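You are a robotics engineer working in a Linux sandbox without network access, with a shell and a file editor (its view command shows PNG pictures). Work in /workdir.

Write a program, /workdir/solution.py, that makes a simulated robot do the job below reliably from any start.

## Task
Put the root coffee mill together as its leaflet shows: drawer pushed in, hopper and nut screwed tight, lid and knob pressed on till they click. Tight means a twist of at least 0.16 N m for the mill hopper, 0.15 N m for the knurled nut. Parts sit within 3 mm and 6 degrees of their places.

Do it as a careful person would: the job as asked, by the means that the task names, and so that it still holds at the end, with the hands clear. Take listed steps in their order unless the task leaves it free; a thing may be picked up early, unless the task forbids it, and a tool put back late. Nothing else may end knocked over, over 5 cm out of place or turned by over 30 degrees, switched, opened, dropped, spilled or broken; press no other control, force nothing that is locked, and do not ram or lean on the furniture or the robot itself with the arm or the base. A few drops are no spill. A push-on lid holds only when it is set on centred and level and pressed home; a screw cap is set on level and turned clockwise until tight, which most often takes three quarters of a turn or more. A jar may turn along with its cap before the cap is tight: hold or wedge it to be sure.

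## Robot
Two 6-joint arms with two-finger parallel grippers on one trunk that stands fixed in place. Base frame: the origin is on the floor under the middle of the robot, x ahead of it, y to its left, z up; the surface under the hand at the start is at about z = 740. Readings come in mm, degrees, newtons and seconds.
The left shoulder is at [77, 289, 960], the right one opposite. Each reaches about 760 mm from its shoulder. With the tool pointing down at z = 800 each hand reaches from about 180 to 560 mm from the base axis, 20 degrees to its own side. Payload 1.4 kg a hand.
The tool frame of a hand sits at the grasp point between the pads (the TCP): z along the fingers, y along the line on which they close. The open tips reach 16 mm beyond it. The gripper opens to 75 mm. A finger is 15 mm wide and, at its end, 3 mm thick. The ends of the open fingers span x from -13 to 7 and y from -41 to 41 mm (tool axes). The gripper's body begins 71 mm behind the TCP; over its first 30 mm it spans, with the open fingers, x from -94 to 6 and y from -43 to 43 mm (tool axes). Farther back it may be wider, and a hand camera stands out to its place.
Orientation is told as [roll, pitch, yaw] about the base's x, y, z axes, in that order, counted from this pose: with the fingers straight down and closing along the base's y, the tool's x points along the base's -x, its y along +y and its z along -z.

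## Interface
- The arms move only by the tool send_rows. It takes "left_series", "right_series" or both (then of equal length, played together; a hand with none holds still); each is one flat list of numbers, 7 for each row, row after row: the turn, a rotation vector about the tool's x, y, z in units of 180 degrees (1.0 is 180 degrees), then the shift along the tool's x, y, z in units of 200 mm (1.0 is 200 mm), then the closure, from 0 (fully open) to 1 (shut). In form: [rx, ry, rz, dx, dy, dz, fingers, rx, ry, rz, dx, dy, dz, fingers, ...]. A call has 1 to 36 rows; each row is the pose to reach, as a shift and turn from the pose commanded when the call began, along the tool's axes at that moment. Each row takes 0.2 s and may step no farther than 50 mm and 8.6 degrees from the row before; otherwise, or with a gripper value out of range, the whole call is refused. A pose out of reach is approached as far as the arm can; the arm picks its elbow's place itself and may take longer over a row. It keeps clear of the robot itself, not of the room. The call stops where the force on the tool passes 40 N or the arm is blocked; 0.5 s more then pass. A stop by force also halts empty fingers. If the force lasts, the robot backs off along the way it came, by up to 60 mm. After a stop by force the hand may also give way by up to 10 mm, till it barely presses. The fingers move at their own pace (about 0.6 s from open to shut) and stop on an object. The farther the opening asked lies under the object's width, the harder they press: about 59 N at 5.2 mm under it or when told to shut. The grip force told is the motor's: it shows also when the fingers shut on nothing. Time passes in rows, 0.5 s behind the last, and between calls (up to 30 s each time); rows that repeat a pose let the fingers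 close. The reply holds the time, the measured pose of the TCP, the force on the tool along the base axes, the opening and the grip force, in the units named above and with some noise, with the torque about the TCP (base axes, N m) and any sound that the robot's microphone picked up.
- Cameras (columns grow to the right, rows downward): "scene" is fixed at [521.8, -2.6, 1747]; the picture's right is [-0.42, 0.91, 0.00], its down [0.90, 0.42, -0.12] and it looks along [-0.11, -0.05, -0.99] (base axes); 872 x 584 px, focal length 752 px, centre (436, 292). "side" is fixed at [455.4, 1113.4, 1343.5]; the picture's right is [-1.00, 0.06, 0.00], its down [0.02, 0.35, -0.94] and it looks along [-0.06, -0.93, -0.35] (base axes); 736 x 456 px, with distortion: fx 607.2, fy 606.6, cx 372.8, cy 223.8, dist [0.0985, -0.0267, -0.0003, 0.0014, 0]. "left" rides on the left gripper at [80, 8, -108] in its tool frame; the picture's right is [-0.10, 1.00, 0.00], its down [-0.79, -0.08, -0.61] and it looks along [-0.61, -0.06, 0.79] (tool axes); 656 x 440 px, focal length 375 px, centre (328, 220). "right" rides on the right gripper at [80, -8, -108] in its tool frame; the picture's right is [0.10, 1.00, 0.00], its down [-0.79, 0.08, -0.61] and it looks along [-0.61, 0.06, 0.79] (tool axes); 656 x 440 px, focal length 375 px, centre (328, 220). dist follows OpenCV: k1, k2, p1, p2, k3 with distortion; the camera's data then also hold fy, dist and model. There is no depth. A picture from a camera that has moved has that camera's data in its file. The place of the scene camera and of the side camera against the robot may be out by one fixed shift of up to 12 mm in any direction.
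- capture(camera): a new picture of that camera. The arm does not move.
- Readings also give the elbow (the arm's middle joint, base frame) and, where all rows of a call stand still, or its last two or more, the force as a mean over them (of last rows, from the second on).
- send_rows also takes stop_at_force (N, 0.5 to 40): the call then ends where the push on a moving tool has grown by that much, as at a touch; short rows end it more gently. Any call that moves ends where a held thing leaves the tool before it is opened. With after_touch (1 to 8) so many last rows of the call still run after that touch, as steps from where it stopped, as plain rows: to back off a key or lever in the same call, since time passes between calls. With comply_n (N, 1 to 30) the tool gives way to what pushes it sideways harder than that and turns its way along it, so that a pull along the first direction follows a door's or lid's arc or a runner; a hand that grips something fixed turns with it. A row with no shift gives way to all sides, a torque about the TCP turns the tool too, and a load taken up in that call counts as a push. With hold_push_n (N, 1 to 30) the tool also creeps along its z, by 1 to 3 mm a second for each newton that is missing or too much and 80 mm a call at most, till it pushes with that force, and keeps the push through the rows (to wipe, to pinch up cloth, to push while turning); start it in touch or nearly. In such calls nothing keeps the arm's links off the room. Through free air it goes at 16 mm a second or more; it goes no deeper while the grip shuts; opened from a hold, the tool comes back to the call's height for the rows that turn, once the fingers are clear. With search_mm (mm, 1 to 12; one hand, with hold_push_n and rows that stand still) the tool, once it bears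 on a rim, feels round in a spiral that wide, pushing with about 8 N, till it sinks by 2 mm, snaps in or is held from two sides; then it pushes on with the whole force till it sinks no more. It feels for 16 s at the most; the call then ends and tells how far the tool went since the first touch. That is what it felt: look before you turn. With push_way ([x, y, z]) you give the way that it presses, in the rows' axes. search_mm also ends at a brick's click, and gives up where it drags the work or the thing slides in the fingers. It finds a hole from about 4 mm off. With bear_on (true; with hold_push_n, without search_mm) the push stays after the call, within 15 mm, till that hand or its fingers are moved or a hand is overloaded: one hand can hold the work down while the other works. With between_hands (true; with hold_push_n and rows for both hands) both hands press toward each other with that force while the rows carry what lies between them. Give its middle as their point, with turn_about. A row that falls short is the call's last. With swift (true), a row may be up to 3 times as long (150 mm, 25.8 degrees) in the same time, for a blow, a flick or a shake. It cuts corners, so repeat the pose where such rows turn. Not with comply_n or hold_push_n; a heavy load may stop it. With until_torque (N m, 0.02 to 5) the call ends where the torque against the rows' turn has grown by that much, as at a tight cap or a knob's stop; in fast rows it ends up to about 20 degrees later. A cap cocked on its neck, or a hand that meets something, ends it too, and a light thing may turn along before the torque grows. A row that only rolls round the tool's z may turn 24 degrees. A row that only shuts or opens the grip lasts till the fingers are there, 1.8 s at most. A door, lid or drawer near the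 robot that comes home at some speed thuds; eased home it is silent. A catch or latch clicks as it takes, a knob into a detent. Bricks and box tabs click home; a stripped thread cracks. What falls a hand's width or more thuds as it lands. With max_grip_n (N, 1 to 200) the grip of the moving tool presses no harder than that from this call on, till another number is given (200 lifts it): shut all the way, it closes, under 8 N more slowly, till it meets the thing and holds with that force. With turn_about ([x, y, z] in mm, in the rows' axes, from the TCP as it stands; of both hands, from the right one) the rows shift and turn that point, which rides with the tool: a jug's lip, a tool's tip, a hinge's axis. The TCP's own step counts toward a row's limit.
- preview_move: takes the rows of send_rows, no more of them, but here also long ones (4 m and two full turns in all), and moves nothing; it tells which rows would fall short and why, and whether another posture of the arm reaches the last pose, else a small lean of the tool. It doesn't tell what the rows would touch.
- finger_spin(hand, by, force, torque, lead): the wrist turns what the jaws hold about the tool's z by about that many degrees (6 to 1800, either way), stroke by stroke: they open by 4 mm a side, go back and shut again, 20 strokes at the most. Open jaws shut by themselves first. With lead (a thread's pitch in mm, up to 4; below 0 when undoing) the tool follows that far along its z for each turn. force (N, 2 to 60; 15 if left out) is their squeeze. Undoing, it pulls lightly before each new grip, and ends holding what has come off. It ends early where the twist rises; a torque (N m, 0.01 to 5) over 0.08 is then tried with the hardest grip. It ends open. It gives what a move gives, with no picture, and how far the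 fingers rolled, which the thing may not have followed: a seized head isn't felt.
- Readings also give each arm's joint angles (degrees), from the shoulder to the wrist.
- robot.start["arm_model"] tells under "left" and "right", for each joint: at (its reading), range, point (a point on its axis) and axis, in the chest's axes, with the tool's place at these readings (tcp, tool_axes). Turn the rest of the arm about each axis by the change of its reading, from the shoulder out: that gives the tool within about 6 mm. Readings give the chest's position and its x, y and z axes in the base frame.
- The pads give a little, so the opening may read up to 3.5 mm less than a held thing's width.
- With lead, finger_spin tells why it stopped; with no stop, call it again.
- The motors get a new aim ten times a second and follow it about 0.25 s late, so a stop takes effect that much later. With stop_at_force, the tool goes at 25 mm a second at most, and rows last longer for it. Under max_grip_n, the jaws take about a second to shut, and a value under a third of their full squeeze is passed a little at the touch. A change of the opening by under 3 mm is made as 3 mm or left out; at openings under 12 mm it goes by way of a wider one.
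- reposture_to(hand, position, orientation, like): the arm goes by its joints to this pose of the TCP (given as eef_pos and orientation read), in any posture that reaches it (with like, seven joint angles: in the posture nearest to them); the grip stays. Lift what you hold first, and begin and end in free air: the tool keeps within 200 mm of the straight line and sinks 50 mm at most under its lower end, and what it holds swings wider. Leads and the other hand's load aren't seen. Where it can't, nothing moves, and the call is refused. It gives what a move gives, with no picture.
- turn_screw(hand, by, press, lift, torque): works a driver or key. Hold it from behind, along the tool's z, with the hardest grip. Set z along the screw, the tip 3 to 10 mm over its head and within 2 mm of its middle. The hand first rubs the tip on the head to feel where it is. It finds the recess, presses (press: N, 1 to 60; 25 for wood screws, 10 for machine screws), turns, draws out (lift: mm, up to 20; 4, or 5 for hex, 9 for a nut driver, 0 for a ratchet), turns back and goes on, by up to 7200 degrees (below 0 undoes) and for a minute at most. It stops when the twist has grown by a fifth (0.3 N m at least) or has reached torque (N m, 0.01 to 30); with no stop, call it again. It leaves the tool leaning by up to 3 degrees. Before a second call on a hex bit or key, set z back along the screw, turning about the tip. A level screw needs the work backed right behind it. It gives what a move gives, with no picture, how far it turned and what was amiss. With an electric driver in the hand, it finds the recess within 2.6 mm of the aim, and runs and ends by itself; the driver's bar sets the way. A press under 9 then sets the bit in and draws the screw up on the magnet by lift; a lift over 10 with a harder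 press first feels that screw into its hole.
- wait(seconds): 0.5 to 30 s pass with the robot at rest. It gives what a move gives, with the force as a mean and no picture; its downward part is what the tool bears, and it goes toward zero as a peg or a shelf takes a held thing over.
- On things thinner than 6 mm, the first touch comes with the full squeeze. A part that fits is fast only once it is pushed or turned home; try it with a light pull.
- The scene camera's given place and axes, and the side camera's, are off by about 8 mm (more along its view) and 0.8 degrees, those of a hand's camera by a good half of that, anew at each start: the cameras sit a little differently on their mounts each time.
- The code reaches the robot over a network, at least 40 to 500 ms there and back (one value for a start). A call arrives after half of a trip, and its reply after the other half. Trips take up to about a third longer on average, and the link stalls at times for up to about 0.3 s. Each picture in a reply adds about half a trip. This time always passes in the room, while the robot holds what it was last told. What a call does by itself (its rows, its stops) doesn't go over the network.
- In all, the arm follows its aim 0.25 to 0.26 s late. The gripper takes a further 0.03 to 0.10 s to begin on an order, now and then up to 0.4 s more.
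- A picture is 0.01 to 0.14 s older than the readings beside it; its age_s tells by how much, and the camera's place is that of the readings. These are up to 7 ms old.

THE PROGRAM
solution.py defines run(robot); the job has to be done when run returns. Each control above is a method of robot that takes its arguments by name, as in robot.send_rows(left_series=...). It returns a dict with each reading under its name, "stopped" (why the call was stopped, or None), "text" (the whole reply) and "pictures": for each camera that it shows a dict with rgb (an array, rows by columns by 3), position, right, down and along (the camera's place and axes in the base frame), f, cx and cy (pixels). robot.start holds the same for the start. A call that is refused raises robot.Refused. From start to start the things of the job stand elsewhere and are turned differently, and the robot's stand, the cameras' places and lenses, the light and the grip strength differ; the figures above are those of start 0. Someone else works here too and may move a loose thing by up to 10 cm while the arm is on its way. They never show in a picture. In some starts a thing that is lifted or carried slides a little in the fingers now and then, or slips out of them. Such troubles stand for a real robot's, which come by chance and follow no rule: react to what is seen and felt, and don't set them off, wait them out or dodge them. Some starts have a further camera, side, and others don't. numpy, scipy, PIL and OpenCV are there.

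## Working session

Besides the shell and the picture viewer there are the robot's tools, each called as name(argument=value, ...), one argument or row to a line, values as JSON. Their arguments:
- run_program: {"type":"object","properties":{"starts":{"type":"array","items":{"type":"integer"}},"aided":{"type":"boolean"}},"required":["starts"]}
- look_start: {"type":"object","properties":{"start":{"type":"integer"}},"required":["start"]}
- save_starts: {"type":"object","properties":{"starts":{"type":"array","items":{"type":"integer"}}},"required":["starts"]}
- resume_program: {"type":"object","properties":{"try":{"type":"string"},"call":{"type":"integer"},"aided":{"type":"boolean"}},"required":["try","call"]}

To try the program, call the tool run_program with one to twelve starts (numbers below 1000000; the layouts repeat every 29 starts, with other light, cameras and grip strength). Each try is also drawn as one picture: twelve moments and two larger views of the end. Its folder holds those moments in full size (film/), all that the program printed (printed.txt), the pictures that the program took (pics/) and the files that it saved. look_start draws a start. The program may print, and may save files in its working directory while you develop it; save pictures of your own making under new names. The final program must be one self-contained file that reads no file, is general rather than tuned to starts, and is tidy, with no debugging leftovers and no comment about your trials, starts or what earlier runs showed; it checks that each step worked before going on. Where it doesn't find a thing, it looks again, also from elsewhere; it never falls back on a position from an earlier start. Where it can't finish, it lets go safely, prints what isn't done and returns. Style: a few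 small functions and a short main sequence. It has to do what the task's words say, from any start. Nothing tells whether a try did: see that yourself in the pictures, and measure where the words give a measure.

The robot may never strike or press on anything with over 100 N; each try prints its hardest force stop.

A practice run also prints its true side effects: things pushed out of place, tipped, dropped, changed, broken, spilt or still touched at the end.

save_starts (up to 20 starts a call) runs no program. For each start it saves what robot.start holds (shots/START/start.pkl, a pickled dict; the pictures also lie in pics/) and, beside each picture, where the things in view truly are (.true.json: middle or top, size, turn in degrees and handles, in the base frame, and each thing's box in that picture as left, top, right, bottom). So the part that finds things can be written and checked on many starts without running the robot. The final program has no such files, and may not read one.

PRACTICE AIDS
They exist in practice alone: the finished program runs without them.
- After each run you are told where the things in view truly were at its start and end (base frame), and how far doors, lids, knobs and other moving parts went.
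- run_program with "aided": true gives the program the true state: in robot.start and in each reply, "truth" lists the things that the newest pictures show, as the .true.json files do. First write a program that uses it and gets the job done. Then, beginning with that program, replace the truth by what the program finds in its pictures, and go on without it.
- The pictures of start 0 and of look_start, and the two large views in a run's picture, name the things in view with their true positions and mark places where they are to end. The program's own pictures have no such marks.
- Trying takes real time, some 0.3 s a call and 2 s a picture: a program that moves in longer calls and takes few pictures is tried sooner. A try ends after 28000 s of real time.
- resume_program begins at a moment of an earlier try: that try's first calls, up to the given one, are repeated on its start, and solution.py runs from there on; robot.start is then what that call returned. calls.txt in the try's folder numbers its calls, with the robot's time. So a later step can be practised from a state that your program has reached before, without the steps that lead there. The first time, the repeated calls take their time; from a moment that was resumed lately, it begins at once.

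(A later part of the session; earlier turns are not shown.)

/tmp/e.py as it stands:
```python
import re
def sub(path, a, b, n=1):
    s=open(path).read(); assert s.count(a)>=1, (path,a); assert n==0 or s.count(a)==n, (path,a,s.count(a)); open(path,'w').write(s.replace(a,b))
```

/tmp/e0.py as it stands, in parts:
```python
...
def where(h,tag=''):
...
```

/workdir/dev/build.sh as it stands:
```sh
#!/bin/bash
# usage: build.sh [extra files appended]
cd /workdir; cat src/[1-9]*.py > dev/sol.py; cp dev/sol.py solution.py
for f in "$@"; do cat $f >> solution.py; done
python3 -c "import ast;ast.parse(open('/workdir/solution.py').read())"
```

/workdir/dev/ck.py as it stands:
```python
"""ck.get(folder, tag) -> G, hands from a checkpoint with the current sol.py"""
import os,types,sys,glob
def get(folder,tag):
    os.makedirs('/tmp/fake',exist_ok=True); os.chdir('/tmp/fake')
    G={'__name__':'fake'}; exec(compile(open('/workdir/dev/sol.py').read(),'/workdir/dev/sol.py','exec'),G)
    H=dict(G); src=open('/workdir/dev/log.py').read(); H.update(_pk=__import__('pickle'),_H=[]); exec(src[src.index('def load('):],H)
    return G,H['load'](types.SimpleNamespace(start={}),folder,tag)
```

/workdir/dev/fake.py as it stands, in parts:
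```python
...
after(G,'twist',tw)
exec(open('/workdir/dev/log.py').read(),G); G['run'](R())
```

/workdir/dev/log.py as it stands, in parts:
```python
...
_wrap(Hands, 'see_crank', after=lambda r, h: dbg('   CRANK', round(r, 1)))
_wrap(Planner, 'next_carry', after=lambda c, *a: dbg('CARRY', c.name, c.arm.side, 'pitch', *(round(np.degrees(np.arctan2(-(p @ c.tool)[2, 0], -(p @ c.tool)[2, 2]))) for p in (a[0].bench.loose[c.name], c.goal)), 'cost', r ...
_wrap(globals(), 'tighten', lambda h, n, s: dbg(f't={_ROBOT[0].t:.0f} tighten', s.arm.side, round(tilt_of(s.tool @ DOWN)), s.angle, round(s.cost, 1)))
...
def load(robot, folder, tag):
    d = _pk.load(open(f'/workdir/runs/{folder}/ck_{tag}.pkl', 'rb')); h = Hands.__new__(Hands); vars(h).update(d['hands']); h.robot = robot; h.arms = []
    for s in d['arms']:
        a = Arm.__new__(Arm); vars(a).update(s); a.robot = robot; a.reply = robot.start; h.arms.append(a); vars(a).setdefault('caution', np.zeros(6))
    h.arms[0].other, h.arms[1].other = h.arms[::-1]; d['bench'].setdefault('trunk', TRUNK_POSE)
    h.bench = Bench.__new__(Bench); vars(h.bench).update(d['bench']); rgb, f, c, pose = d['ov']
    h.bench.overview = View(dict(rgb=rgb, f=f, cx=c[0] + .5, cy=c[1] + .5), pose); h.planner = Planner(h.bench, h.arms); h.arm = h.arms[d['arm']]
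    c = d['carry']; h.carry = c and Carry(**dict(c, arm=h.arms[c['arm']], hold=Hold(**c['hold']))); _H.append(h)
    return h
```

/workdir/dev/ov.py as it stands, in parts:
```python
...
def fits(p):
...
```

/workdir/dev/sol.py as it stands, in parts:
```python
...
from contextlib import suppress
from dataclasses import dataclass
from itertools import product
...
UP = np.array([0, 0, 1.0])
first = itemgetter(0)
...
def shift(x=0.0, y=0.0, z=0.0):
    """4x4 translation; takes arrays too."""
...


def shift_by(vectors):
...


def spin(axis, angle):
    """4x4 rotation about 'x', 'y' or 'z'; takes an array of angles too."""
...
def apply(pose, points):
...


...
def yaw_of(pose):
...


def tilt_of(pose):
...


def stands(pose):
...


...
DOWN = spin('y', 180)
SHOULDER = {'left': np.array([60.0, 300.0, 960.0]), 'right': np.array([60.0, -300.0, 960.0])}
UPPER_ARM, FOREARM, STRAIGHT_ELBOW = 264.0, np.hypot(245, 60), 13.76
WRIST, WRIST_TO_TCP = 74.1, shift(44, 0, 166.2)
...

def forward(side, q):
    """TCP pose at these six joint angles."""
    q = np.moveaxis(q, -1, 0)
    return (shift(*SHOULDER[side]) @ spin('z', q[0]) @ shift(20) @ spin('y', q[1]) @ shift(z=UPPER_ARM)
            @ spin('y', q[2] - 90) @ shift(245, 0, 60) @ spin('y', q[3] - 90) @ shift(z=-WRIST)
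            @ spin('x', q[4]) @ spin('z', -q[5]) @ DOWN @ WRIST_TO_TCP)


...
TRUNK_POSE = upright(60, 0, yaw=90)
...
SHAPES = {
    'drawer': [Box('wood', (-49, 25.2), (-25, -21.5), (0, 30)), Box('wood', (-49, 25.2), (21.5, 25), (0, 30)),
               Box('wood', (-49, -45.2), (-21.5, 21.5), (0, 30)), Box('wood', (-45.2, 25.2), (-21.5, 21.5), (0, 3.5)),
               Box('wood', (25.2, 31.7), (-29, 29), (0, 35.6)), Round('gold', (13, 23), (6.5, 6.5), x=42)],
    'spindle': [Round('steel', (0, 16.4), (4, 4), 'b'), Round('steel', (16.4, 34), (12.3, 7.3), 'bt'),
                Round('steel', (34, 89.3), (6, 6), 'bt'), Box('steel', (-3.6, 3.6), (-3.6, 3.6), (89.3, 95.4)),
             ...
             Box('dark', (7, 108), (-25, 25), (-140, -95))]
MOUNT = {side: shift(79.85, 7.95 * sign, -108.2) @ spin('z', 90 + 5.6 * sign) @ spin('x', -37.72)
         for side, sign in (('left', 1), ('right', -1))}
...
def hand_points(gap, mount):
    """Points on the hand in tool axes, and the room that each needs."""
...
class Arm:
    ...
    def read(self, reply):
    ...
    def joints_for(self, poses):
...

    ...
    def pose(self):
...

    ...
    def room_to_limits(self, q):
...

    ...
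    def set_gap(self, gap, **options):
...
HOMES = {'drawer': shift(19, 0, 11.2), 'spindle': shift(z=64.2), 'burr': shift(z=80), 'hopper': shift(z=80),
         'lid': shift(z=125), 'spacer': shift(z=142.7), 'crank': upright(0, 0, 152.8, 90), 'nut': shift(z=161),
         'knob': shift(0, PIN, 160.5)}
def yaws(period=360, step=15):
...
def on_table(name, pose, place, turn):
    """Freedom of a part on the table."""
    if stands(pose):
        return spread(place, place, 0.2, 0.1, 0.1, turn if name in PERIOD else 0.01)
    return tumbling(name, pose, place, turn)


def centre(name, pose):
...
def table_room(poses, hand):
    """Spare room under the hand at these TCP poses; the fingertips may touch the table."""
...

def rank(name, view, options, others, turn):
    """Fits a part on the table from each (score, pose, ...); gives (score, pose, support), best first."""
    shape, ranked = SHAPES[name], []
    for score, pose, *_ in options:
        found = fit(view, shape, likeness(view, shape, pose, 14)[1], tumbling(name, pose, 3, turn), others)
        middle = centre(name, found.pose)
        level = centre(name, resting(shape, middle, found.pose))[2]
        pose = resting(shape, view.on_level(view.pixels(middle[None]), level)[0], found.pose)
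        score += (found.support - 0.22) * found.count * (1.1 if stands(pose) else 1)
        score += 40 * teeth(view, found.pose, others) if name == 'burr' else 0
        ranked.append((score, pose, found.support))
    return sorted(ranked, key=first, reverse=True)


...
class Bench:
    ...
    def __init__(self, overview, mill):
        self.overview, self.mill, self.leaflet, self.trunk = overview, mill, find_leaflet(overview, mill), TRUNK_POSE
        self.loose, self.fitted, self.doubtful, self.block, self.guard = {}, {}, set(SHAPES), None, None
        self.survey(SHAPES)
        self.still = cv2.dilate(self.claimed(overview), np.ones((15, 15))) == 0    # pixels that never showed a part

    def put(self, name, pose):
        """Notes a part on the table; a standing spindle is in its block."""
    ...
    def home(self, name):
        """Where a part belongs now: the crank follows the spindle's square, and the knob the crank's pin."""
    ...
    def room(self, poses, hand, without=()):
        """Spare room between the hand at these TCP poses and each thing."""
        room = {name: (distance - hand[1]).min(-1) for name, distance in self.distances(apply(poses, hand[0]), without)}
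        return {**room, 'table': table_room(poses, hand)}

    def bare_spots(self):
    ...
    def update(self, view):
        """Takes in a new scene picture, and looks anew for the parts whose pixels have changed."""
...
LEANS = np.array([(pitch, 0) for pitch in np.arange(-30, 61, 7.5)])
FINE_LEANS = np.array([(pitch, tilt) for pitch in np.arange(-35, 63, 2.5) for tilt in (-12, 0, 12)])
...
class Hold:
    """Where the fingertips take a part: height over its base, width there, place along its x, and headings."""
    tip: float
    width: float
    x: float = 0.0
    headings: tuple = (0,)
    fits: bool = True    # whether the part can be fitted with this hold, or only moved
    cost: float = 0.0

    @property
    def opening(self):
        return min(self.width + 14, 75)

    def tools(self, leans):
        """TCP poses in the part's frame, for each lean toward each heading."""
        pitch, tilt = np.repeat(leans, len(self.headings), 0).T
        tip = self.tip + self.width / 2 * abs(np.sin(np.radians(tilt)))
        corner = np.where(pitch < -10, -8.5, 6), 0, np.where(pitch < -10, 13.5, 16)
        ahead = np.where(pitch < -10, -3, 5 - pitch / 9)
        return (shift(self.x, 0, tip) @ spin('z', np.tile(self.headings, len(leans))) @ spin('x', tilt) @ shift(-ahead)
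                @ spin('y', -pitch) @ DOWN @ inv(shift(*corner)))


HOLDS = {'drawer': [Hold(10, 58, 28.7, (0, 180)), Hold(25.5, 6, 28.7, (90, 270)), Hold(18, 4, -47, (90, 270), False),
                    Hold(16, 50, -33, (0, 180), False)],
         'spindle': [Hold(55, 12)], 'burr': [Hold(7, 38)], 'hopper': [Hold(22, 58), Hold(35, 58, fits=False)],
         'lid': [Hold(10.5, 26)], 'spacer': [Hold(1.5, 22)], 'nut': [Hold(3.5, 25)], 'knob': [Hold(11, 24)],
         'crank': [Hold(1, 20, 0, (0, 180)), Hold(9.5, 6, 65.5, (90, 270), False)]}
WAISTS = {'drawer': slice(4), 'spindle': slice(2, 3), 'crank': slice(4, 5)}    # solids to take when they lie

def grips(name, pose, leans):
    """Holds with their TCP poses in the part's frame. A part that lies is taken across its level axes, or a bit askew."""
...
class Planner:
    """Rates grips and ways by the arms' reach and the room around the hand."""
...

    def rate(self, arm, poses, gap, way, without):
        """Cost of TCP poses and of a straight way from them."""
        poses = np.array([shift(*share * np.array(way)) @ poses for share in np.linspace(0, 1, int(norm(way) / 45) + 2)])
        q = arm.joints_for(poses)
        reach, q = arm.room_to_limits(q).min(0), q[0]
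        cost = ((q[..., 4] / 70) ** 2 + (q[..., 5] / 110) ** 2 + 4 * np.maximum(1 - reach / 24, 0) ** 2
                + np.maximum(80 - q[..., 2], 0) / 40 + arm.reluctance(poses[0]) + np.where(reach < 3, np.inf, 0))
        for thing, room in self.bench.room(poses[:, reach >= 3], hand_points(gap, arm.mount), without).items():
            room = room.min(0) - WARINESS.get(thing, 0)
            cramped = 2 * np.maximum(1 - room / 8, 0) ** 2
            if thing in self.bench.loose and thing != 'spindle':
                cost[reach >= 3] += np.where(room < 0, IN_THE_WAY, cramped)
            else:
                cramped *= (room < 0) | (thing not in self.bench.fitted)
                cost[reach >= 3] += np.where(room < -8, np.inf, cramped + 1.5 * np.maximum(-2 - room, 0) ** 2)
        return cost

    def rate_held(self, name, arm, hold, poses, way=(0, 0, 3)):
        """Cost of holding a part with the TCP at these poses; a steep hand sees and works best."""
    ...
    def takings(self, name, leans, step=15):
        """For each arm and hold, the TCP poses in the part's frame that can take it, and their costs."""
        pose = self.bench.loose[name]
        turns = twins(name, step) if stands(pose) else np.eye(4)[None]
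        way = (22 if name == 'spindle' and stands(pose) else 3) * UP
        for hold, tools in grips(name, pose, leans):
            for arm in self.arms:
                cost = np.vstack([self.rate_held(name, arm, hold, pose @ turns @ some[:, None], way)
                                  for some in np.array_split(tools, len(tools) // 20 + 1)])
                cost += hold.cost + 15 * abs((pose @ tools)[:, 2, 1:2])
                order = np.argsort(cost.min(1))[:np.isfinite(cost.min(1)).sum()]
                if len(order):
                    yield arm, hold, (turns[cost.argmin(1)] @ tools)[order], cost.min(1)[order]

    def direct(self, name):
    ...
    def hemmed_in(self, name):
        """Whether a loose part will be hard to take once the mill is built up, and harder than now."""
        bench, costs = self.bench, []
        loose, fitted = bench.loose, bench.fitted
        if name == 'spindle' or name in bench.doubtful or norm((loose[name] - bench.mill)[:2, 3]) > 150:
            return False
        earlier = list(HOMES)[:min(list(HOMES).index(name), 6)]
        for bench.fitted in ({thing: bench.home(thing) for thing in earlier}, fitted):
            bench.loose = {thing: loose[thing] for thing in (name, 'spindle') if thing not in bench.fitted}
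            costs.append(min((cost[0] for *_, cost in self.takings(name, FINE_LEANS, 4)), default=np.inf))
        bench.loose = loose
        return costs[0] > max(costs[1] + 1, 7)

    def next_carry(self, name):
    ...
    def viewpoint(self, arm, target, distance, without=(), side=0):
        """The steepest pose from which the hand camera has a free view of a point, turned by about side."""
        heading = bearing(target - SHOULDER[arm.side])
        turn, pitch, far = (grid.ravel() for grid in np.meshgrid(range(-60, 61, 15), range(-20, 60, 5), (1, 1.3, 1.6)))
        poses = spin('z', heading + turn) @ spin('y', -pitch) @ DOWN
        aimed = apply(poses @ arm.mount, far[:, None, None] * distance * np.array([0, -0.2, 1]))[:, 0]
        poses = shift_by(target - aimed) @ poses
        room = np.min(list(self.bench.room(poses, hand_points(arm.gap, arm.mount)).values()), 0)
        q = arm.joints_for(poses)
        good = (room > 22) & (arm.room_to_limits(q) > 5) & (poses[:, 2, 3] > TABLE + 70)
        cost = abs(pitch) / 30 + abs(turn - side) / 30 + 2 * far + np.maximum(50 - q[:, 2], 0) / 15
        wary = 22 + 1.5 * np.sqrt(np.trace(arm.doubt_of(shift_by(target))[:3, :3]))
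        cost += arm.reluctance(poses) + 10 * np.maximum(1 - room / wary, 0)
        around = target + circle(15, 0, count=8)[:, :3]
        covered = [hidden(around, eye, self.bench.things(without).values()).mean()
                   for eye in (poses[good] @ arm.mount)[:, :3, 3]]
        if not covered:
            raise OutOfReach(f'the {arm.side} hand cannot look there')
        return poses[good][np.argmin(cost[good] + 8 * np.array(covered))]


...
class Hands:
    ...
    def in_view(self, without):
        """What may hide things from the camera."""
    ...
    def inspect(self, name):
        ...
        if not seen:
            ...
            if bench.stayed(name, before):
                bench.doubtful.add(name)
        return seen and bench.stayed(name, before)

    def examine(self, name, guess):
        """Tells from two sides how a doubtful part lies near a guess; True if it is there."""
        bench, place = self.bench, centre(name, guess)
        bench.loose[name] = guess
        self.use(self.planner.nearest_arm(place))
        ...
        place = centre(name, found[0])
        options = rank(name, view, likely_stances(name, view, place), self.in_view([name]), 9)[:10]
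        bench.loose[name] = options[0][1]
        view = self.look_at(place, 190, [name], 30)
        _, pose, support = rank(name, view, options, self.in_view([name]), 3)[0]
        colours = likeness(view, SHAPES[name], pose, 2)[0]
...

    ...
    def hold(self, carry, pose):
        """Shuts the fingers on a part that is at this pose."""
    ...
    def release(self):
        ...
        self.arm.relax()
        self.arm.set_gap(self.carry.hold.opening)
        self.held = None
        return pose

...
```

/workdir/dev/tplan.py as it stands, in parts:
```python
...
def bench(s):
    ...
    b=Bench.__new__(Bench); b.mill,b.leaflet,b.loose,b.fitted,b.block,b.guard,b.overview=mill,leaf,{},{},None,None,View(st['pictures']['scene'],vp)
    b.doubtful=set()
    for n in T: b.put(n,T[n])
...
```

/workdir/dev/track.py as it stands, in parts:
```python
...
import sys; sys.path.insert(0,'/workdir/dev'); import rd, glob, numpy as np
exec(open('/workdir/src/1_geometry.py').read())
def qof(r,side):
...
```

View /tmp/a.png

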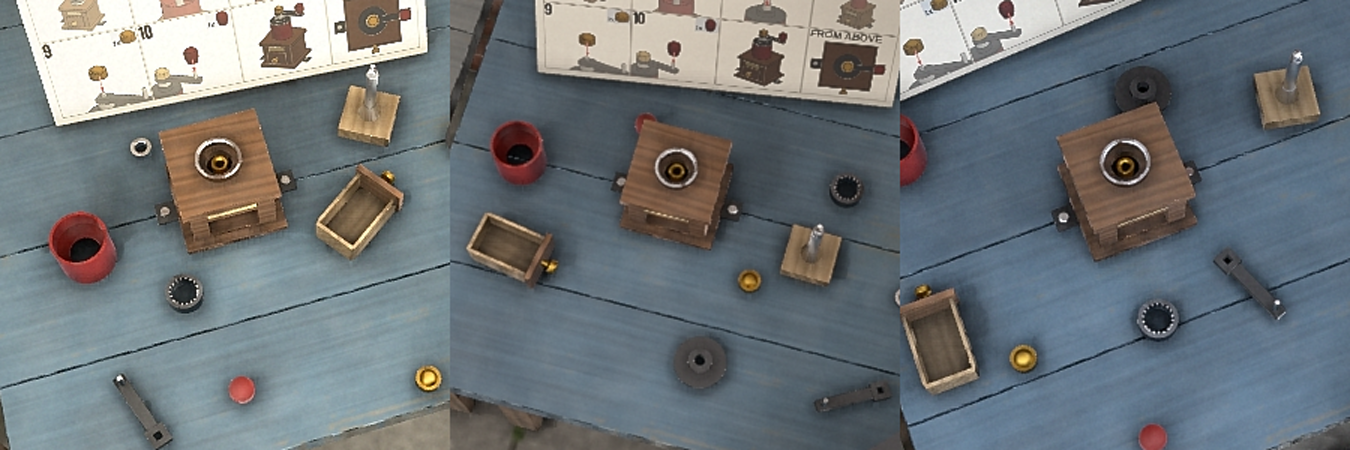

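```bash
cd /workdir/dev; cat > /tmp/a5.py <<'E'
import sys; sys.path.insert(0,'/workdir/dev')
import ck, rd, numpy as np, cv2
np.set_printoptions(precision=1,suppress=True,linewidth=170)
def go(r,tag,name,pose=None):
    G,h=ck.get(r,tag); b=h.bench; P=h.planner; globals().update({k:v for k,v in G.items() if not k.startswith('__')})
    if pose is not None: b.put(name,pose(G,b))
    p=b.loose[name]; print(r,tag,name,p[:3,3],(inv(b.mill)@p)[:2,3])
    b.loose={name:p}
    for tilts in ((0,),(-12,12),(-24,24),(-36,36)):
      leans=np.array([(pi,t) for pi in np.arange(-35,70,2.5) for t in tilts]); hold=HOLDS[name][0]
      for arm in h.arms:
        T=(p@yaws(360,4)@hold.tools(leans)[:,None]); q=arm.joints_for(T); ok=arm.room_to_limits(q)>1
        if not ok.any(): continue
        room=b.room(T[ok],hand_points(hold.opening-4,arm.mount),[name]); m=np.min([v+5*(k=='leaflet') for k,v in room.items()],0); k=m.argmax(); idx=np.argwhere(ok)[k]
        print('  ',tilts,arm.side,'lean',leans[idx[0]],'head',(yaw_of(p)+4*idx[1])%360,'q',q[ok][k],{n:round(v[k]) for n,v in room.items() if v[k]<15})
go('037_start7','1','spacer')
go('037_start7','5','spacer')
go('037_start13','1','knob',lambda G,b:G['upright'](*(b.loose['knob'][:3,3]+14*b.loose['knob'][:3,2])[:2]))
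go('037_start13','8','knob',lambda G,b:G['upright'](*(b.loose['knob'][:3,3]+14*b.loose['knob'][:3,2])[:2]))
E
OMP_NUM_THREADS=1 python3 /tmp/a5.py; python3 - <<'E'
import json,glob
for s in (7,13):
    for f in glob.glob(f'/workdir/shots/{s}/pics/*scene*.true.json'):
        d=json.load(open(f)); d=d if isinstance(d,list) else d.get('things',d)
        for t in d:
            if any(w in str(t)[:60] for w in ('knob','spacer','mill body','leaflet')): print(s,str(t)[:230])
E
```

```text
037_start7 1 spacer [ 681.4 -105.9  740. ] [-79.8 -75.3]
   (0,) left lean [67.5  0. ] head 324.0 q [-33.5  91.3  27.4  -6.1  -2.6  -1.6] {'drawer': -1, 'mill': -35, 'table': -55}
   (0,) right lean [52.5  0. ] head 56.0 q [  9.   81.8  33.9  26.6  35.8 -32. ] {'mill': -7, 'leaflet': -10, 'table': -6}
   (-12, 12) left lean [67.5 12. ] head 308.0 q [-31.9  91.5  27.1  -5.7 -14.4  16.2] {'drawer': 1, 'mill': -27, 'table': -50}
   (-12, 12) right lean [52.5 12. ] head 44.0 q [  8.2  82.4  33.1  24.6  34.8 -14.5] {'mill': -8, 'leaflet': 13, 'table': -5}
   (-24, 24) left lean [65. 24.] head 296.0 q [-31.3  91.2  27.1  -3.8 -20.4  32.5] {'drawer': 6, 'mill': -24, 'table': -37}
   (-24, 24) right lean [45. 24.] head 24.0 q [ 8.4 83.5 29.7 27.6 28.1  6.8] {'mill': -5, 'table': 8}
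   (-36, 36) left lean [ 57.5 -36. ] head 352.0 q [-32.2  89.5  29.4  -3.    3.  -44.9] {'drawer': -12, 'mill': -23, 'table': -25}
   (-36, 36) right lean [50. 36.] head 28.0 q [ 5.2 86.7 29.  21.  40.4 13.7] {'mill': -1, 'leaflet': -6, 'table': -1}
037_start7 5 spacer [ 681.4 -105.9  740. ] [-79.8 -75.3]
   (0,) left lean [67.5  0. ] head 324.0 q [-33.7  90.7  28.5  -6.6  -2.   -2.1] {'drawer': -1, 'spindle': 1, 'burr': -5, 'hopper': -12, 'lid': 8, 'mill': -35, 'table': -55}
   (0,) right lean [52.5  0. ] head 56.0 q [  9.   81.6  34.1  26.9  36.  -31.8] {'hopper': 15, 'mill': -7, 'leaflet': -10, 'table': -6}
   (-12, 12) left lean [67.5 12. ] head 308.0 q [-32.   90.9  28.1  -6.2 -13.8  15.7] {'drawer': 1, 'spindle': 10, 'burr': 4, 'hopper': -9, 'lid': 6, 'mill': -27, 'table': -50}
   (-12, 12) right lean [52.5 12. ] head 44.0 q [  8.2  82.2  33.5  24.8  35.  -14.3] {'mill': -8, 'leaflet': 13, 'table': -5}
   (-24, 24) left lean [62.5 24. ] head 304.0 q [-33.9  90.1  27.5  -2.2  -9.1  28. ] {'drawer': -3, 'spindle': -4, 'burr': -2, 'hopper': -16, 'lid': 1, 'mill': -33, 'table': -30}
   (-24, 24) right lean [45. 24.] head 24.0 q [ 8.4 83.2 30.3 27.7 28.4  7. ] {'mill': -5, 'table': 8}
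   (-36, 36) left lean [ 57.5 -36. ] head 352.0 q [-32.3  88.9  30.3  -3.4   3.6 -45.4] {'drawer': -12, 'hopper': 7, 'mill': -23, 'table': -25}
   (-36, 36) right lean [50. 36.] head 28.0 q [ 5.2 86.2 30.  20.9 40.7 13.9] {'mill': -1, 'leaflet': -6, 'table': -1}
037_start13 1 knob [620.5 -47.4 740. ] [-69.7 -63.3]
   (0,) left lean [55.  0.] head 288.0 q [-27.2  83.6  28.9  19.9 -35.6  29.7] {'mill': -8, 'table': -8}
   (0,) right lean [47.5  0. ] head 76.0 q [ 12.8  76.6  37.5  40.7  41.1 -53. ] {'mill': -4, 'leaflet': -7}
   (-12, 12) left lean [ 55. -12.] head 300.0 q [-26.6  82.9  31.   16.1 -33.7  12.1] {'mill': -5, 'table': -7}
   (-12, 12) right lean [52.5 12. ] head 68.0 q [ 10.7  80.1  32.9  39.6  47.3 -38.5] {'mill': 3, 'leaflet': -1, 'table': 3}
   (-24, 24) left lean [ 52.5 -24. ] head 312.0 q [-25.9  82.6  32.4  13.6 -32.2  -4.7] {'mill': -6, 'table': -1}
   (-24, 24) right lean [ 7.5 24. ] head 324.0 q [15.2 78.9 28.8 49.8  8.6 54.7] {'mill': 6}
   (-36, 36) left lean [ 50. -36.] head 320.0 q [-24.4  83.8  32.6  10.6 -35.1 -18.4] {'mill': 0, 'table': 4}
   (-36, 36) right lean [37.5 36. ] head 32.0 q [ 9.7 82.  29.8 38.2 41.4  2.4] {'mill': 7, 'leaflet': 2}
037_start13 8 knob [620.5 -47.4 740. ] [-69.7 -63.3]
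   (0,) left lean [52.5  0. ] head 292.0 q [-28.5  82.6  29.4  20.4 -30.5  26.9] {'hopper': 8, 'lid': 13, 'mill': -9, 'table': -1}
   (0,) right lean [47.5  0. ] head 76.0 q [ 13.   77.1  35.9  42.2  41.1 -53.6] {'hopper': 14, 'mill': -4, 'leaflet': -7}
   (-12, 12) left lean [ 55. -12.] head 300.0 q [-26.9  83.1  30.5  16.2 -33.4  12. ] {'mill': -5, 'table': -7}
   (-12, 12) right lean [52.5 12. ] head 68.0 q [ 10.9  80.9  31.   41.3  47.4 -39.2] {'mill': 3, 'leaflet': -1, 'table': 3}
   (-24, 24) left lean [ 52.5 -24. ] head 312.0 q [-26.2  82.7  32.   13.7 -31.9  -4.7] {'hopper': 14, 'mill': -6, 'table': -1}
   (-24, 24) right lean [47.5 24. ] head 52.0 q [ 10.6  80.7  31.4  38.5  44.  -18.7] {'mill': 4, 'table': 15}
   (-36, 36) left lean [ 50. -36.] head 320.0 q [-24.7  83.9  32.2  10.7 -34.8 -18.5] {'mill': 0, 'table': 4}
   (-36, 36) right lean [37.5 36. ] head 32.0 q [ 9.9 82.9 27.6 40.  41.5  1.8] {'mill': 7, 'leaflet': 2}
7 {'name': 'spacer ring', 'centre': [672.0, -116.0, 744.0], 'size': [22.0, 22.0, 9.0], 'yaw': -37.0, 'tilt': 0, 'foot_top_z': [740.0, 749.0], 'box': [305, 190, 320, 205]}
7 {'name': 'crank knob', 'centre': [439.0, 67.0, 754.0], 'size': [25.0, 25.0, 29.0], 'yaw': 171.0, 'tilt': 0, 'foot_top_z': [740.0, 769.0], 'box': [370, 349, 388, 367]}
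7 {'name': 'coffee mill leaflet', 'centre': [676.0, -308.0, 873.0], 'size': [420.0, 193.0, 265.0], 'yaw': -138.0, 'tilt': 0, 'foot_top_z': [740.0, 1005.0], 'box': [198, 0, 503, 182]}
13 {'name': 'spacer ring', 'centre': [293.0, -234.0, 744.0], 'size': [22.0, 22.0, 9.0], 'yaw': -64.0, 'tilt': 0, 'foot_top_z': [740.0, 749.0], 'box': [562, 294, 576, 308]}
13 {'name': 'crank knob', 'centre': [618.0, -87.0, 754.0], 'size': [25.0, 25.0, 29.0], 'yaw': 18.0, 'tilt': 0, 'foot_top_z': [740.0, 769.0], 'box': [390, 177, 404, 192]}
13 {'name': 'coffee mill leaflet', 'centre': [700.0, -238.0, 873.0], 'size': [420.0, 193.0, 265.0], 'yaw': -126.0, 'tilt': 0, 'foot_top_z': [740.0, 1005.0], 'box': [319, 0, 594, 171]}
```

```bash
cd /workdir/dev; sed -n '/^\[191\]/,/^\[240\]/p' ../runs/037_start18/dbg.txt | grep -v " fit " | cut -c1-110 | head -34; cat > /tmp/a6.py <<'E'
import sys; sys.path.insert(0,'/workdir/dev')
import ck, rd, numpy as np, cv2
np.set_printoptions(precision=1,suppress=True,linewidth=170)
G,h=ck.get('037_start18','3'); globals().update({k:v for k,v in G.items() if not k.startswith('__')}); b=h.bench; a=h.arms[1]
L=rd.load('/workdir/runs/037_start18',False)
for k in (199,200,201,202,214,215,216,231,232,233):
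    if L[k][0]!='send_rows': continue
    a.read(L[k][2]); q=a.q+a.errors[:6]
    E=shift(*a.errors[6:9])@shift(*SHOULDER['right'])@spin('z',q[0])@shift(20)@spin('y',q[1])@shift(z=UPPER_ARM)@spin('y',q[2]-90)
    top=apply(inv(E),[b.mill[:3,3]+168*UP])[0]
    print(k,a.q,a.pose[:3,3],'spindle top in forearm frame',top,L[k][2]['right_contact_force'],{n:round(v[0]) for n,v in b.room(a.pose[None],hand_points(a.gap,a.mount)).items() if v[0]<20})
E
python3 /tmp/a6.py
```

```text
[191]    SEEN burr [ 0.   0.1 81.1] [ 0.2 -0.1] yaw -165.0
[191] t=675 STEP screw_hopper hopper
[191] CARRY hopper right pitch 63 63 cost 14.8 tip 35 ('aside', array([390.3, -25.6]), 0)
[192]   follow r 12 miss [1.8 0.2 2.7] 
[193] t=681 take
[195]   follow r 32 miss [1.9 0.8 7.2] 
[197]   follow r 7 miss [ 6.5 -1.2 18. ] 
[199]   follow r 3 miss [-3.2  0.1 -7.4] 
[201]   follow r 1 miss [ 2.1 -0.3  6. ] 
[202]   follow r 0 miss [ -6.2  -0.5 -12.5] 
[202] TROUBLE the right hand is held up
[202] t=714 recover
[204]   follow r 11 miss [ 0.9 -0.8 -1.2] 
[204] t=722 survey
[206]   follow r 90 miss [2.4 3.2 5.1] 
[207]    DOUBTFUL set()
[207] CARRY hopper right pitch 63 63 cost 14.8 tip 35 ('aside', array([414.3, -49.6]), 0)
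[209]   follow r 77 miss [-0.4 -1.3  2.4] 
[210] t=746 take
[212]   follow r 39 miss [1.4 0.7 5. ] 
[214]   follow r 8 miss [-5.6 -0.4 -8.7] 
[216] EVENT {'the right forearm leant on something, up to 8 N': '', 'reach': "rm can: row 17 (row 17: the arm 
[216] TROUBLE the right arm did not arrive: out of reach
[216] t=767 recover
[218] EVENT {'the right forearm leant on something, up to 7 N': ''}
[219] EVENT {'the right forearm leant on something, up to 7 N': ''}
[219]   follow r 10 miss [-1.3  0.4 -3.1] 
[219] t=779 survey
[221]   follow r 93 miss [-1.2  3.6  9. ] 
[222]    DOUBTFUL set()
[222] CARRY hopper right pitch 63 63 cost 17.3 tip 35 ('aside', array([438.3, -73.6]), 0)
[224]   follow r 76 miss [ 2.  -0.7  8. ] 
[225] t=803 take
[227]   follow r 37 miss [-0.2  1.5 -2.9] 
199 [15.2 81.6 36.9 -0.   8.3 -4.3] [ 740.8 -100.7  783.6] spindle top in forearm frame [231.1  25.   22. ] [-8.5, -2.4, 1.7] {'hopper': 5, 'spindle': 6, 'mill': 3, 'leaflet': 11, 'table': 0}
201 [15.2 81.1 35.7  0.1  8.2 -4.3] [745.7 -98.8 797.7] spindle top in forearm frame [233.   24.5  13.6] [-4.6, -1.8, 1.1] {'hopper': 5, 'spindle': 9, 'mill': 8, 'leaflet': 17, 'table': 11}
202 [15.2 81.5 37.4  0.4  8.1 -4.4] [ 737.9 -101.1  779.2] spindle top in forearm frame [231.2  24.3  23.5] [-0.4, -0.2, -0.8] {'hopper': 4, 'spindle': 4, 'mill': 1, 'leaflet': 11, 'table': -3}
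214 [18.9 79.3 36.   3.8 -9.3  4.6] [739.2 -98.2 805.5] spindle top in forearm frame [238.6  -7.5   0.8] [4.7, 1.6, -1.3] {'hopper': 7, 'spindle': 9, 'mill': 2}
216 [18.9 89.6 16.6  9.3 -9.4  4.6] [757.2 -92.  810.2] spindle top in forearm frame [217.8  -7.7   7. ] [-3.3, -0.7, 3.1] {'hopper': 10, 'spindle': 13, 'table': 20}
231 [ 15.9  79.5  38.5  -0.2   9.2 -18.7] [743.2 -99.2 798.7] spindle top in forearm frame [237.4  18.9  12.6] [5.3, 1.2, -0.1] {'hopper': 6, 'spindle': 5, 'table': 17}
232 [ 16.   80.9  35.4   1.6   9.1 -18.8] [745.2 -97.1 799.6] spindle top in forearm frame [234.1  17.7  10.5] [1.9, 0.8, -0.4] {'hopper': 6, 'spindle': 8, 'table': 19}
233 [ 16.2  81.2  34.5   2.5   9.  -18.7] [744.5 -95.6 798.6] spindle top in forearm frame [233.1  16.4   9.9] [-3.1, -1.8, 0.3] {'hopper': 4, 'spindle': 9, 'table': 19}
```

```bash
cd /workdir/dev; cat > /tmp/a7.py <<'E'
import sys; sys.path.insert(0,'/workdir/dev')
import ov, numpy as np
from sol import *
np.set_printoptions(precision=1,suppress=True,linewidth=170)
F=[f for f in ov.fits('/workdir/runs/037_start13') if f['name']=='knob' and 17<f['n']<27]
for n in sorted({f['n'] for f in F}):
    R=sorted([((f['support']-.22)*f['count'],f['support'],f['count'],tilt_of(f['pose']),*centre('knob',f['pose'])) for f in F if f['n']==n],reverse=True)
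    print(n); [print('  ',np.array(r).round(2)) for i,r in enumerate(R) if i<4 or r[3]<15]
E
python3 /tmp/a7.py; python3 where.py 037_start13 620 -47 754 17 27 6
```

```text
24
   [ 24.4   0.4 111.   81.2 624.  -49.1 752.7]
   [ 22.    0.4 111.   89.6 618.6 -47.2 752.4]
   [ 19.3   0.7  44.   63.  618.7 -50.3 755.3]
   [ 18.8   0.6  48.   72.  618.9 -50.  752.8]
   [ 16.1   0.5  56.    5.5 617.5 -52.1 754.4]
   [ 11.4   0.4  58.   10.2 612.9 -58.9 757.3]
   [  8.9   0.4  53.   14.9 612.4 -57.4 757.9]
26
   [ 18.5   0.7  37.   71.7 620.2 -47.8 752.8]
   [ 15.9   0.5  57.    5.7 617.  -53.1 755.4]
   [ 12.3   0.3  99.  141.1 617.5 -50.5 755.5]
   [ 11.    0.4  56.   84.2 618.1 -49.8 752. ]
[17, 24, 26]
```

View /tmp/a.png

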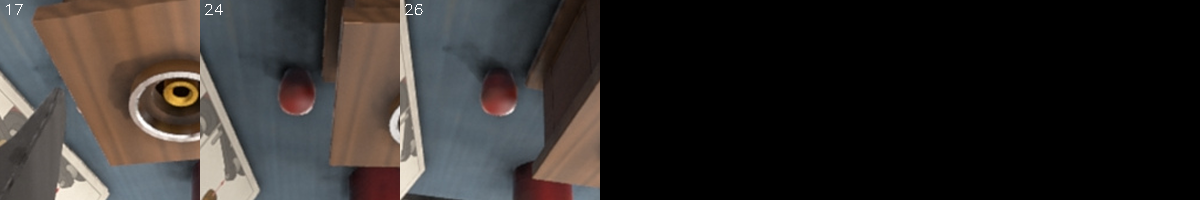

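```bash
cd /workdir; cat > /tmp/p2.py <<'E'
import sys; sys.path.insert(0,'/tmp')
from e import sub
G,S,A,B,P,H,J=('/workdir/src/'+n+'.py' for n in ('1_geometry','2_shapes','4_arm','5_bench','6_plan','7_hands','8_job'))
sub(G,'''def forward(side, q):
    """TCP pose at these six joint angles."""
    q = np.moveaxis(q, -1, 0)
    return (shift(*SHOULDER[side]) @ spin('z', q[0]) @ shift(20) @ spin('y', q[1]) @ shift(z=UPPER_ARM)
            @ spin('y', q[2] - 90) @ shift(245, 0, 60) @ spin('y', q[3] - 90) @ shift(z=-WRIST)
            @ spin('x', q[4]) @ spin('z', -q[5]) @ DOWN @ WRIST_TO_TCP)
''','''def forearm(side, q):
    """Pose of the forearm, with its origin in the elbow, at these six joint angles."""
    return (shift(*SHOULDER[side]) @ spin('z', q[..., 0]) @ shift(20) @ spin('y', q[..., 1]) @ shift(z=UPPER_ARM)
            @ spin('y', q[..., 2] - 90))


def forward(side, q):
    """TCP pose at these six joint angles."""
    return (forearm(side, q) @ shift(245, 0, 60) @ spin('y', q[..., 3] - 90) @ shift(z=-WRIST)
            @ spin('x', q[..., 4]) @ spin('z', -q[..., 5]) @ DOWN @ WRIST_TO_TCP)
''')
sub(S,'''MOUNT = {''','''FOREARM_POINTS = np.array([(x, 0, 40) for x in range(90, 250, 30)]), 38    # and the room that they need
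MOUNT = {''')
sub(P,'''    def rate(self, arm, poses, gap, way, without):
        """Cost of TCP poses and of a straight way from them."""
        poses = np.array([shift(*share * np.array(way)) @ poses for share in np.linspace(0, 1, int(norm(way) / 45) + 2)])
        q = arm.joints_for(poses)
        reach, q = arm.room_to_limits(q).min(0), q[0]
''','''    def room(self, arm, poses, gap, without=()):
        """Spare room between each thing and an arm with its TCP at these poses."""
        room = self.bench.room(poses, hand_points(gap, arm.mount), without)
        forearms = shift_by(arm.errors[6:9]) @ forearm(arm.side, arm.joints_for(poses) + arm.errors[:6])
        room['forearm'] = np.min([*self.bench.room(forearms, FOREARM_POINTS, [*without, 'table']).values()], 0)
        return room

    def rate(self, arm, poses, gap, way, without):
        """Cost of TCP poses and of a straight way from them."""
        poses = np.array([shift(*share * np.array(way)) @ poses for share in np.linspace(0, 1, int(norm(way) / 45) + 2)])
        q = arm.joints_for(poses)
        reach, q = arm.room_to_limits(q).min(0), q[0]
''')
sub(P,"self.bench.room(poses[:, reach >= 3], hand_points(gap, arm.mount), without).items():","self.room(arm, poses[:, reach >= 3], gap, without).items():")
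sub(P,"room = np.min(list(self.bench.room(poses, hand_points(arm.gap, arm.mount)).values()), 0)","room = np.min([*self.room(arm, poses, arm.gap).values()], 0)")
sub(B,'''        return {**room, 'table': table_room(poses, hand)}
''','''        return room if 'table' in without else {**room, 'table': table_room(poses, hand)}
''')
# off-centre grips
sub(P,'''    cost: float = 0.0

    @property
    def opening(self):
        return min(self.width + 14, 75)
''','''    cost: float = 0.0
    aside: float = 0.0    # how far one finger sweeps the part to the hand's middle

    @property
    def opening(self):
        return min(self.width + 14 + 2 * abs(self.aside), 75)
''')
sub(P,"@ spin('x', tilt) @ shift(-ahead)\n                @ spin('y', -pitch)","@ shift(y=self.aside)\n                @ spin('x', tilt) @ shift(-ahead) @ spin('y', -pitch)")
sub(P,'''    if stands(pose):
        return [(hold, hold.tools(leans)) for hold in HOLDS[name]]
''','''    if stands(pose):
        sweeps = [replace(HOLDS[name][0], fits=False, cost=9, aside=sign * SWEEPS[name])
                  for sign in (-1, 1) if name in SWEEPS]
        return [(hold, hold.tools(leans)) for hold in HOLDS[name] + sweeps]
''')
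sub(P,"WAISTS = {","SWEEPS = {'burr': 11, 'lid': 17, 'spacer': 18, 'nut': 18, 'knob': 14}    # for parts in a tight corner\nWAISTS = {")
sub(G,"from dataclasses import dataclass","from dataclasses import dataclass, replace")
sub(P,'''        for hold, tools in grips(name, pose, leans):
            for arm in self.arms:
                cost = np.vstack([self.rate_held(name, arm, hold, pose @ turns @ some[:, None], way)
                                  for some in np.array_split(tools, len(tools) // 20 + 1)])
                cost += hold.cost + 15 * abs((pose @ tools)[:, 2, 1:2])
                order = np.argsort(cost.min(1))[:np.isfinite(cost.min(1)).sum()]
                if len(order):
                    yield arm, hold, (turns[cost.argmin(1)] @ tools)[order], cost.min(1)[order]
''','''        least = np.inf
        for (hold, tools), arm in product(grips(name, pose, leans), self.arms):
            if hold.aside and least < hold.cost + 3:
                break
            cost = np.vstack([self.rate_held(name, arm, hold, pose @ turns @ some[:, None], way)
                              for some in np.array_split(tools, len(tools) // 20 + 1)])
            cost += hold.cost + 15 * abs((pose @ tools)[:, 2, 1:2])
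            order, least = np.argsort(cost.min(1))[:np.isfinite(cost.min(1)).sum()], min(least, cost.min())
            if len(order):
                yield arm, hold, (turns[cost.argmin(1)] @ tools)[order], cost.min(1)[order]
''')
sub(P,'''        bench, costs = self.bench, []
        loose, fitted = bench.loose, bench.fitted
        if name == 'spindle' or name in bench.doubtful or norm((loose[name] - bench.mill)[:2, 3]) > 150:
            return False
        earlier = list(HOMES)[:min(list(HOMES).index(name), 6)]
        for bench.fitted in ({thing: bench.home(thing) for thing in earlier}, fitted):
            bench.loose = {thing: loose[thing] for thing in (name, 'spindle') if thing not in bench.fitted}
            costs.append(min((cost[0] for *_, cost in self.takings(name, FINE_LEANS, 4)), default=np.inf))
        bench.loose = loose
        return costs[0] > max(costs[1] + 1, 7)
''','''        def least_cost(fitted, *fineness):
            bench = copy(self.bench)
            bench.fitted = {thing: bench.home(thing) for thing in fitted}
            bench.loose = {thing: bench.loose[thing] for thing in (name, 'spindle') if thing not in fitted}
            return min((cost[0] for *_, cost in Planner(bench, self.arms).takings(name, *fineness)), default=np.inf)

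        earlier = list(HOMES)[:min(list(HOMES).index(name), 6)]
        if name == 'spindle' or name in self.bench.doubtful or least_cost(earlier, LEANS) < 7:
            return False
        return least_cost(earlier, FINE_LEANS, 4) > max(least_cost(self.bench.fitted, FINE_LEANS, 4) + 1, 7)
''')
sub(G,"from dataclasses import","from copy import copy\nfrom dataclasses import")
sub(H,'''        bench.doubtful.add(name)
        self.hold(carry, bench.loose[name])
        self.origin = bench.loose.pop(name)
        bench.doubtful.remove(name)
''','''        bench.doubtful.add(name)
        bench.touched.add(name)
        self.origin = shift_by(carry.hold.aside * arm.pose[:3, 1] * (1, 1, 0)) @ bench.loose[name]
        self.hold(carry, self.origin)
        del bench.loose[name]
        bench.doubtful.remove(name)
''')
sub(H,'''        self.arm.set_gap(self.carry.hold.opening)
        self.held = None
''','''        self.arm.set_gap(replace(self.carry.hold, aside=0).opening)
        self.held = None
''')
sub(B,'''def rank(name, view, options, others, turn):
    """Fits a part on the table from each (score, pose, ...); gives (score, pose, support), best first."""
''','''def rank(name, view, options, others, turn, touched):
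    """Fits a part on the table from each (score, pose, ...); gives (score, pose, support), best first.

    A part that the hands have not touched most likely stands.
    """
''')
sub(B,"* (1.1 if stands(pose) else 1)","* (1 if not stands(pose) else 1.1 if touched else 2.5)")
sub(B,'''        self.loose, self.fitted, self.doubtful, self.block, self.guard = {}, {}, set(SHAPES), None, None
''','''        self.loose, self.fitted, self.block, self.guard = {}, {}, None, None
        self.doubtful, self.touched = set(SHAPES), set()
''')
sub(H,"self.in_view([name]), 9)[:10]","self.in_view([name]), 9, name in bench.touched)[:10]")
sub(H,"self.in_view([name]), 3)[0]","self.in_view([name]), 3, name in bench.touched)[0]")
L='/workdir/dev/log.py'
sub(L,"d['bench'].setdefault('trunk', TRUNK_POSE)","d['bench'].setdefault('trunk', TRUNK_POSE); d['bench'].setdefault('touched', set())")
sub(L,"'tip', round(c.hold.tip),","'tip', round(c.hold.tip), *(('sweep', c.hold.aside) if c.hold.aside else ()),")
sub('/workdir/dev/tplan.py',"b.doubtful=set()","b.doubtful=set(); b.touched=set(); b.trunk=TRUNK_POSE")
E
python3 /tmp/p2.py; dev/build.sh dev/log.py; cd dev; export OMP_NUM_THREADS=1; ls ../shots/*/bench.pkl | wc -l; (timeout 560 python3 dry.py $(seq 0 2 28) > /tmp/d1.txt 2>&1 &  timeout 560 python3 dry.py $(seq 1 2 28) > /tmp/d2.txt 2>&1; wait); cat /tmp/d1.txt /tmp/d2.txt | sort -n
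```

```text
28
 0 492,-112,135 | lid~ r0 c3 e79 | cran~ r0 c4 e82 | dir -60 | knob l30 c2 e59 30s
 1 527,20,180 | cran~ r13 c6 e79 | hopp r38 c5 e36 | dir -90 | knob l30 c2 e68 16s
 2 528,18,180 | draw~ l18 c6 e65 | lid~ l3 c4 e83 | dir -45 | knob r23 c1 e60 21s
 3 527,-148,135 | nut~ r5 c4 e82 | dir 0 | knob r23 c1 e71 18s
 5 529,-145,135 | lid~ r8 c4 e82 | nut~ r20 c14 e32 | dir -15 | knob r15 c1 e76 33s
 6 493,-111,135 | draw~ l50 c9 e43 | dir 0 | knob r38 c3 e59 16s
 7 566,-113,135 | spac~ r50 c24 e30 | cran~ l10 c5 e77 | dir 0 | knob r23 c1 e70 26s
 8 529,-75,135 | draw~ l10 c5 e79 | cran~ l13 c5 e71 | dir -60 | knob l30 c2 e58 20s
 9 526,-76,135 | lid~ r8 c4 e81 | nut~ r3 c5 e51 | dir -60 | knob l30 c2 e59 21s
10 427,321,180 | dir -15 | knob l8 c1 e69 13s
11 428,369,180 | dir 0 | knob l15 c0 e94 12s
12 527,19,180 | draw~ r0 c5 e83 | dir -45 | knob r23 c1 e60 20s
13 531,-77,135 | knob~ r20 c13 e32 | cran~ r-20 c7 e103 | dir 0 | knob r23 c1 e78 24s
14 563,-110,135 | draw~ r40 c8 e46 | nut~ l50 c18 e31 | dir 0 | knob r23 c1 e70 22s
15 527,321,180 | hopp~ l3 c3 e96 | nut~ l0 c3 e117 | dir 0 | knob l30 c3 e45 19s
16 494,-111,135 | draw l15 c6 e36 | burr~ r48 c13 e47 | dir 0 | knob r23 c2 e48 18s
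17 427,419,180 | lid~ l0 c3 e96 | spac~ l3 c3 e83 | dir 0 | knob l15 c1 e55 17s
18 530,-148,135 | draw~ l30 c7 e49 | burr~ r13 c5 e77 | hopp~ r63 c15 e42 | dir 0 | knob r23 c1 e80 24s
19 527,320,180 | lid~ l5 c3 e114 | dir -45 | knob l15 c0 e79 13s
20 492,-112,135 | knob~ r0 c3 e83 | spac~ r-35 c20 e82 | nut~ r50 c13 e39 | dir 0 | knob r15 c0 e83 67s
21 493,-111,135 | dir 0 | knob r15 c0 e82 17s
22 577,-31,180 | cran~ r0 c6 e83 | knob~ r20 c6 e75 | dir -30 | knob r30 c2 e64 23s
23 492,-113,135 | dir 0 | knob r23 c1 e59 15s
24 458,-145,135 | dir 0 | knob r8 c0 e86 22s
25 455,-145,135 | draw~ l20 c5 e54 | burr~ r0 c4 e87 | spac~ l5 c3 e79 | dir 0 | knob r30 c2 e58 36s
26 494,-111,135 | nut~ r13 c4 e74 | dir -60 | knob l38 c3 e52 21s
27 459,-148,135 | cran~ l5 c4 e80 | dir -75 | knob l30 c2 e60 20s
28 527,-147,135 | draw~ r55 c17 e32 | knob~ r10 c3 e81 | hopp r45 c6 e36 | cran~ r0 c4 e111 | dir 0 | knob r15 c1 e74 26s
```

```bash
cd /workdir/dev; export OMP_NUM_THREADS=1; cat fake.py | head -40; (timeout 500 python3 fake.py 7 > /tmp/f1.txt 2>&1 & timeout 500 python3 fake.py 11 > /tmp/f2.txt 2>&1; wait); tail -n 5 /tmp/f1.txt /tmp/f2.txt
```

```text
"""fake.py start [part:roll:dip ...]: the program against a kinematic stand-in with stubbed vision; catches crashes"""
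import sys,os,pickle,types; sys.path.insert(0,'/workdir/dev'); os.makedirs('/tmp/fake',exist_ok=True); os.chdir('/tmp/fake')
G={'__name__':'fake'}; exec(compile(open('/workdir/dev/sol.py').read(),'/workdir/dev/sol.py','exec'),G); globals().update({k:v for k,v in G.items() if k[:2]!='__'})
s=int(sys.argv[1]); SLIP={a.split(':')[0]:list(map(float,a.split(':')[1:])) for a in sys.argv[2:]}
st=pickle.load(open(f'/workdir/shots/{s}/start.pkl','rb')); mill,leaf,T,vp=pickle.load(open(f'/workdir/shots/{s}/bench.pkl','rb')); H=[]; rnd=np.random.default_rng(s+len(str(SLIP)))
callers=lambda:[f.f_code.co_name for f in iter((lambda F=[sys._getframe()]:(F.append(F[-1].f_back),F[-1])[1]),None)]
class R:
    class Refused(Exception): pass
    def __init__(s): s.start=st; s.state=dict(st); s.state.pop('arm_model'); s.pose={d:forward(d,Arm(s,d).q) for d in SHOULDER}; s.t=0
    def capture(s,camera): return dict(s.state,pictures={camera:st['pictures'][camera]},heard=None,stopped=None)
    def send_rows(s,**k):
        d='left' if 'left_series' in k else 'right'; rows=np.reshape(k[d+'_series'],(-1,7)); r=rows[-1]; C=callers(); h=H[0] if H else None; s.t+=0.2*len(rows)+0.8
        s.pose[d]=s.pose[d]@from_vector(np.r_[r[3:6]*200,r[:3]*180]); q=inverse(d,s.pose[d]); g=1 if d=='right' else -1
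        o=s.state; o[d+'_joint angles']=np.insert((q-(0,0,0,0,90*g,0))*(g,1,1,1,-g,g),2,0); o[d+'_eef_pos']=s.pose[d][:3,3]; o.update(stopped=None,text='',heard=None,t=s.t,pictures={}); o[d+'_ft_torque']=[0,0,0.5*('pull_tight' in C)]
        if 'grip' in C:
            f=sys._getframe()
            while f.f_code.co_name!='grip': f=f.f_back
            o[d+'_finger_gap']=f.f_locals['hold'].width-1
        elif 'set_gap' in C: o[d+'_finger_gap']=75*(1-r[6])
        if 'press' in C: o['heard']='snap'
        if 'twist' in C and 'tighten' in C: o['stopped']='torque'
        if h and h.held in SLIP and 'carry_to' in C:
            n=h.held; roll,dip=SLIP.pop(n); o.update(stopped='left the tool'); o[d+'_finger_gap']=0
            TRUE[n]=resting(SHAPES[n],h.origin[:2,3]+(60*(n=='spindle'),0)+rnd.normal(0,12,2),spin('z',rnd.uniform(0,360))@spin('x',roll)@spin('y',dip))
        return dict(o)
TRUE={}
G['fit']=lambda view,shape,guess,doubt,others=():Fit(guess,np.eye(6)*100,0.6,200)
G['confirmed']=lambda view,shape,pose,others:-abs(wrap(yaw_of(pose)-yaw_of(H[0].bench.fitted['crank'])))-tilt_of(pose)
G['teeth']=lambda *a:0; Bench.has_changed=lambda *a:True
G['likeness']=lambda view,shape,pose,slack,level=True:(0.5,pose)
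G['search']=lambda view,shape,near,radius,turns,claimed=0:[(0.6,p) for n,p in TRUE.items() if SHAPES[n] is shape] or [(0.6,resting(shape,near,turns[0]) if shape is not MILL_FROM_ABOVE else mill)]
G['find_leaflet']=lambda *a:leaf
def survey(b,names):
    for n in names: b.put(n,b.loose.get(n,T[n]))
Bench.survey=survey
def see_crank(h):
    h.withdraw(); b=h.bench
    if 'knob' in b.fitted: b.fitted['knob']=b.home('knob')
    return wrap(yaw_of(b.fitted['crank'])-yaw_of(b.mill@HOMES['crank']))
Hands.see_crank=see_crank
==> /tmp/f1.txt <==
Nothing is done: the left hand cannot look there

==> /tmp/f2.txt <==
Nothing is done: the left hand cannot look there
```

```bash
cd /workdir; python3 - <<'E'
import sys; sys.path.insert(0,'/tmp')
from e import sub
P='/workdir/src/6_plan.py'
sub(P,'''        room = self.bench.room(poses, hand_points(gap, arm.mount), without)
        forearms = shift_by(arm.errors[6:9]) @ forearm(arm.side, arm.joints_for(poses) + arm.errors[:6])
        room['forearm'] = np.min([*self.bench.room(forearms, FOREARM_POINTS, [*without, 'table']).values()], 0)
        return room
''','''        forearms = shift_by(arm.errors[6:9]) @ forearm(arm.side, arm.joints_for(poses) + arm.errors[:6])
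        under = np.min([*self.bench.room(forearms, FOREARM_POINTS, [*without, 'table']).values()], 0)
        return {**self.bench.room(poses, hand_points(gap, arm.mount), without), 'forearm': np.where(under > 10, 60, under)}
''')
E
dev/build.sh dev/log.py; cd dev; export OMP_NUM_THREADS=1; (timeout 500 python3 fake.py 7 > /tmp/f1.txt 2>&1 & timeout 500 python3 fake.py 11 > /tmp/f2.txt 2>&1; wait); tail -n 5 /tmp/f1.txt /tmp/f2.txt
```

```text
==> /tmp/f1.txt <==
The mill is put together.

==> /tmp/f2.txt <==
The mill is put together.
```

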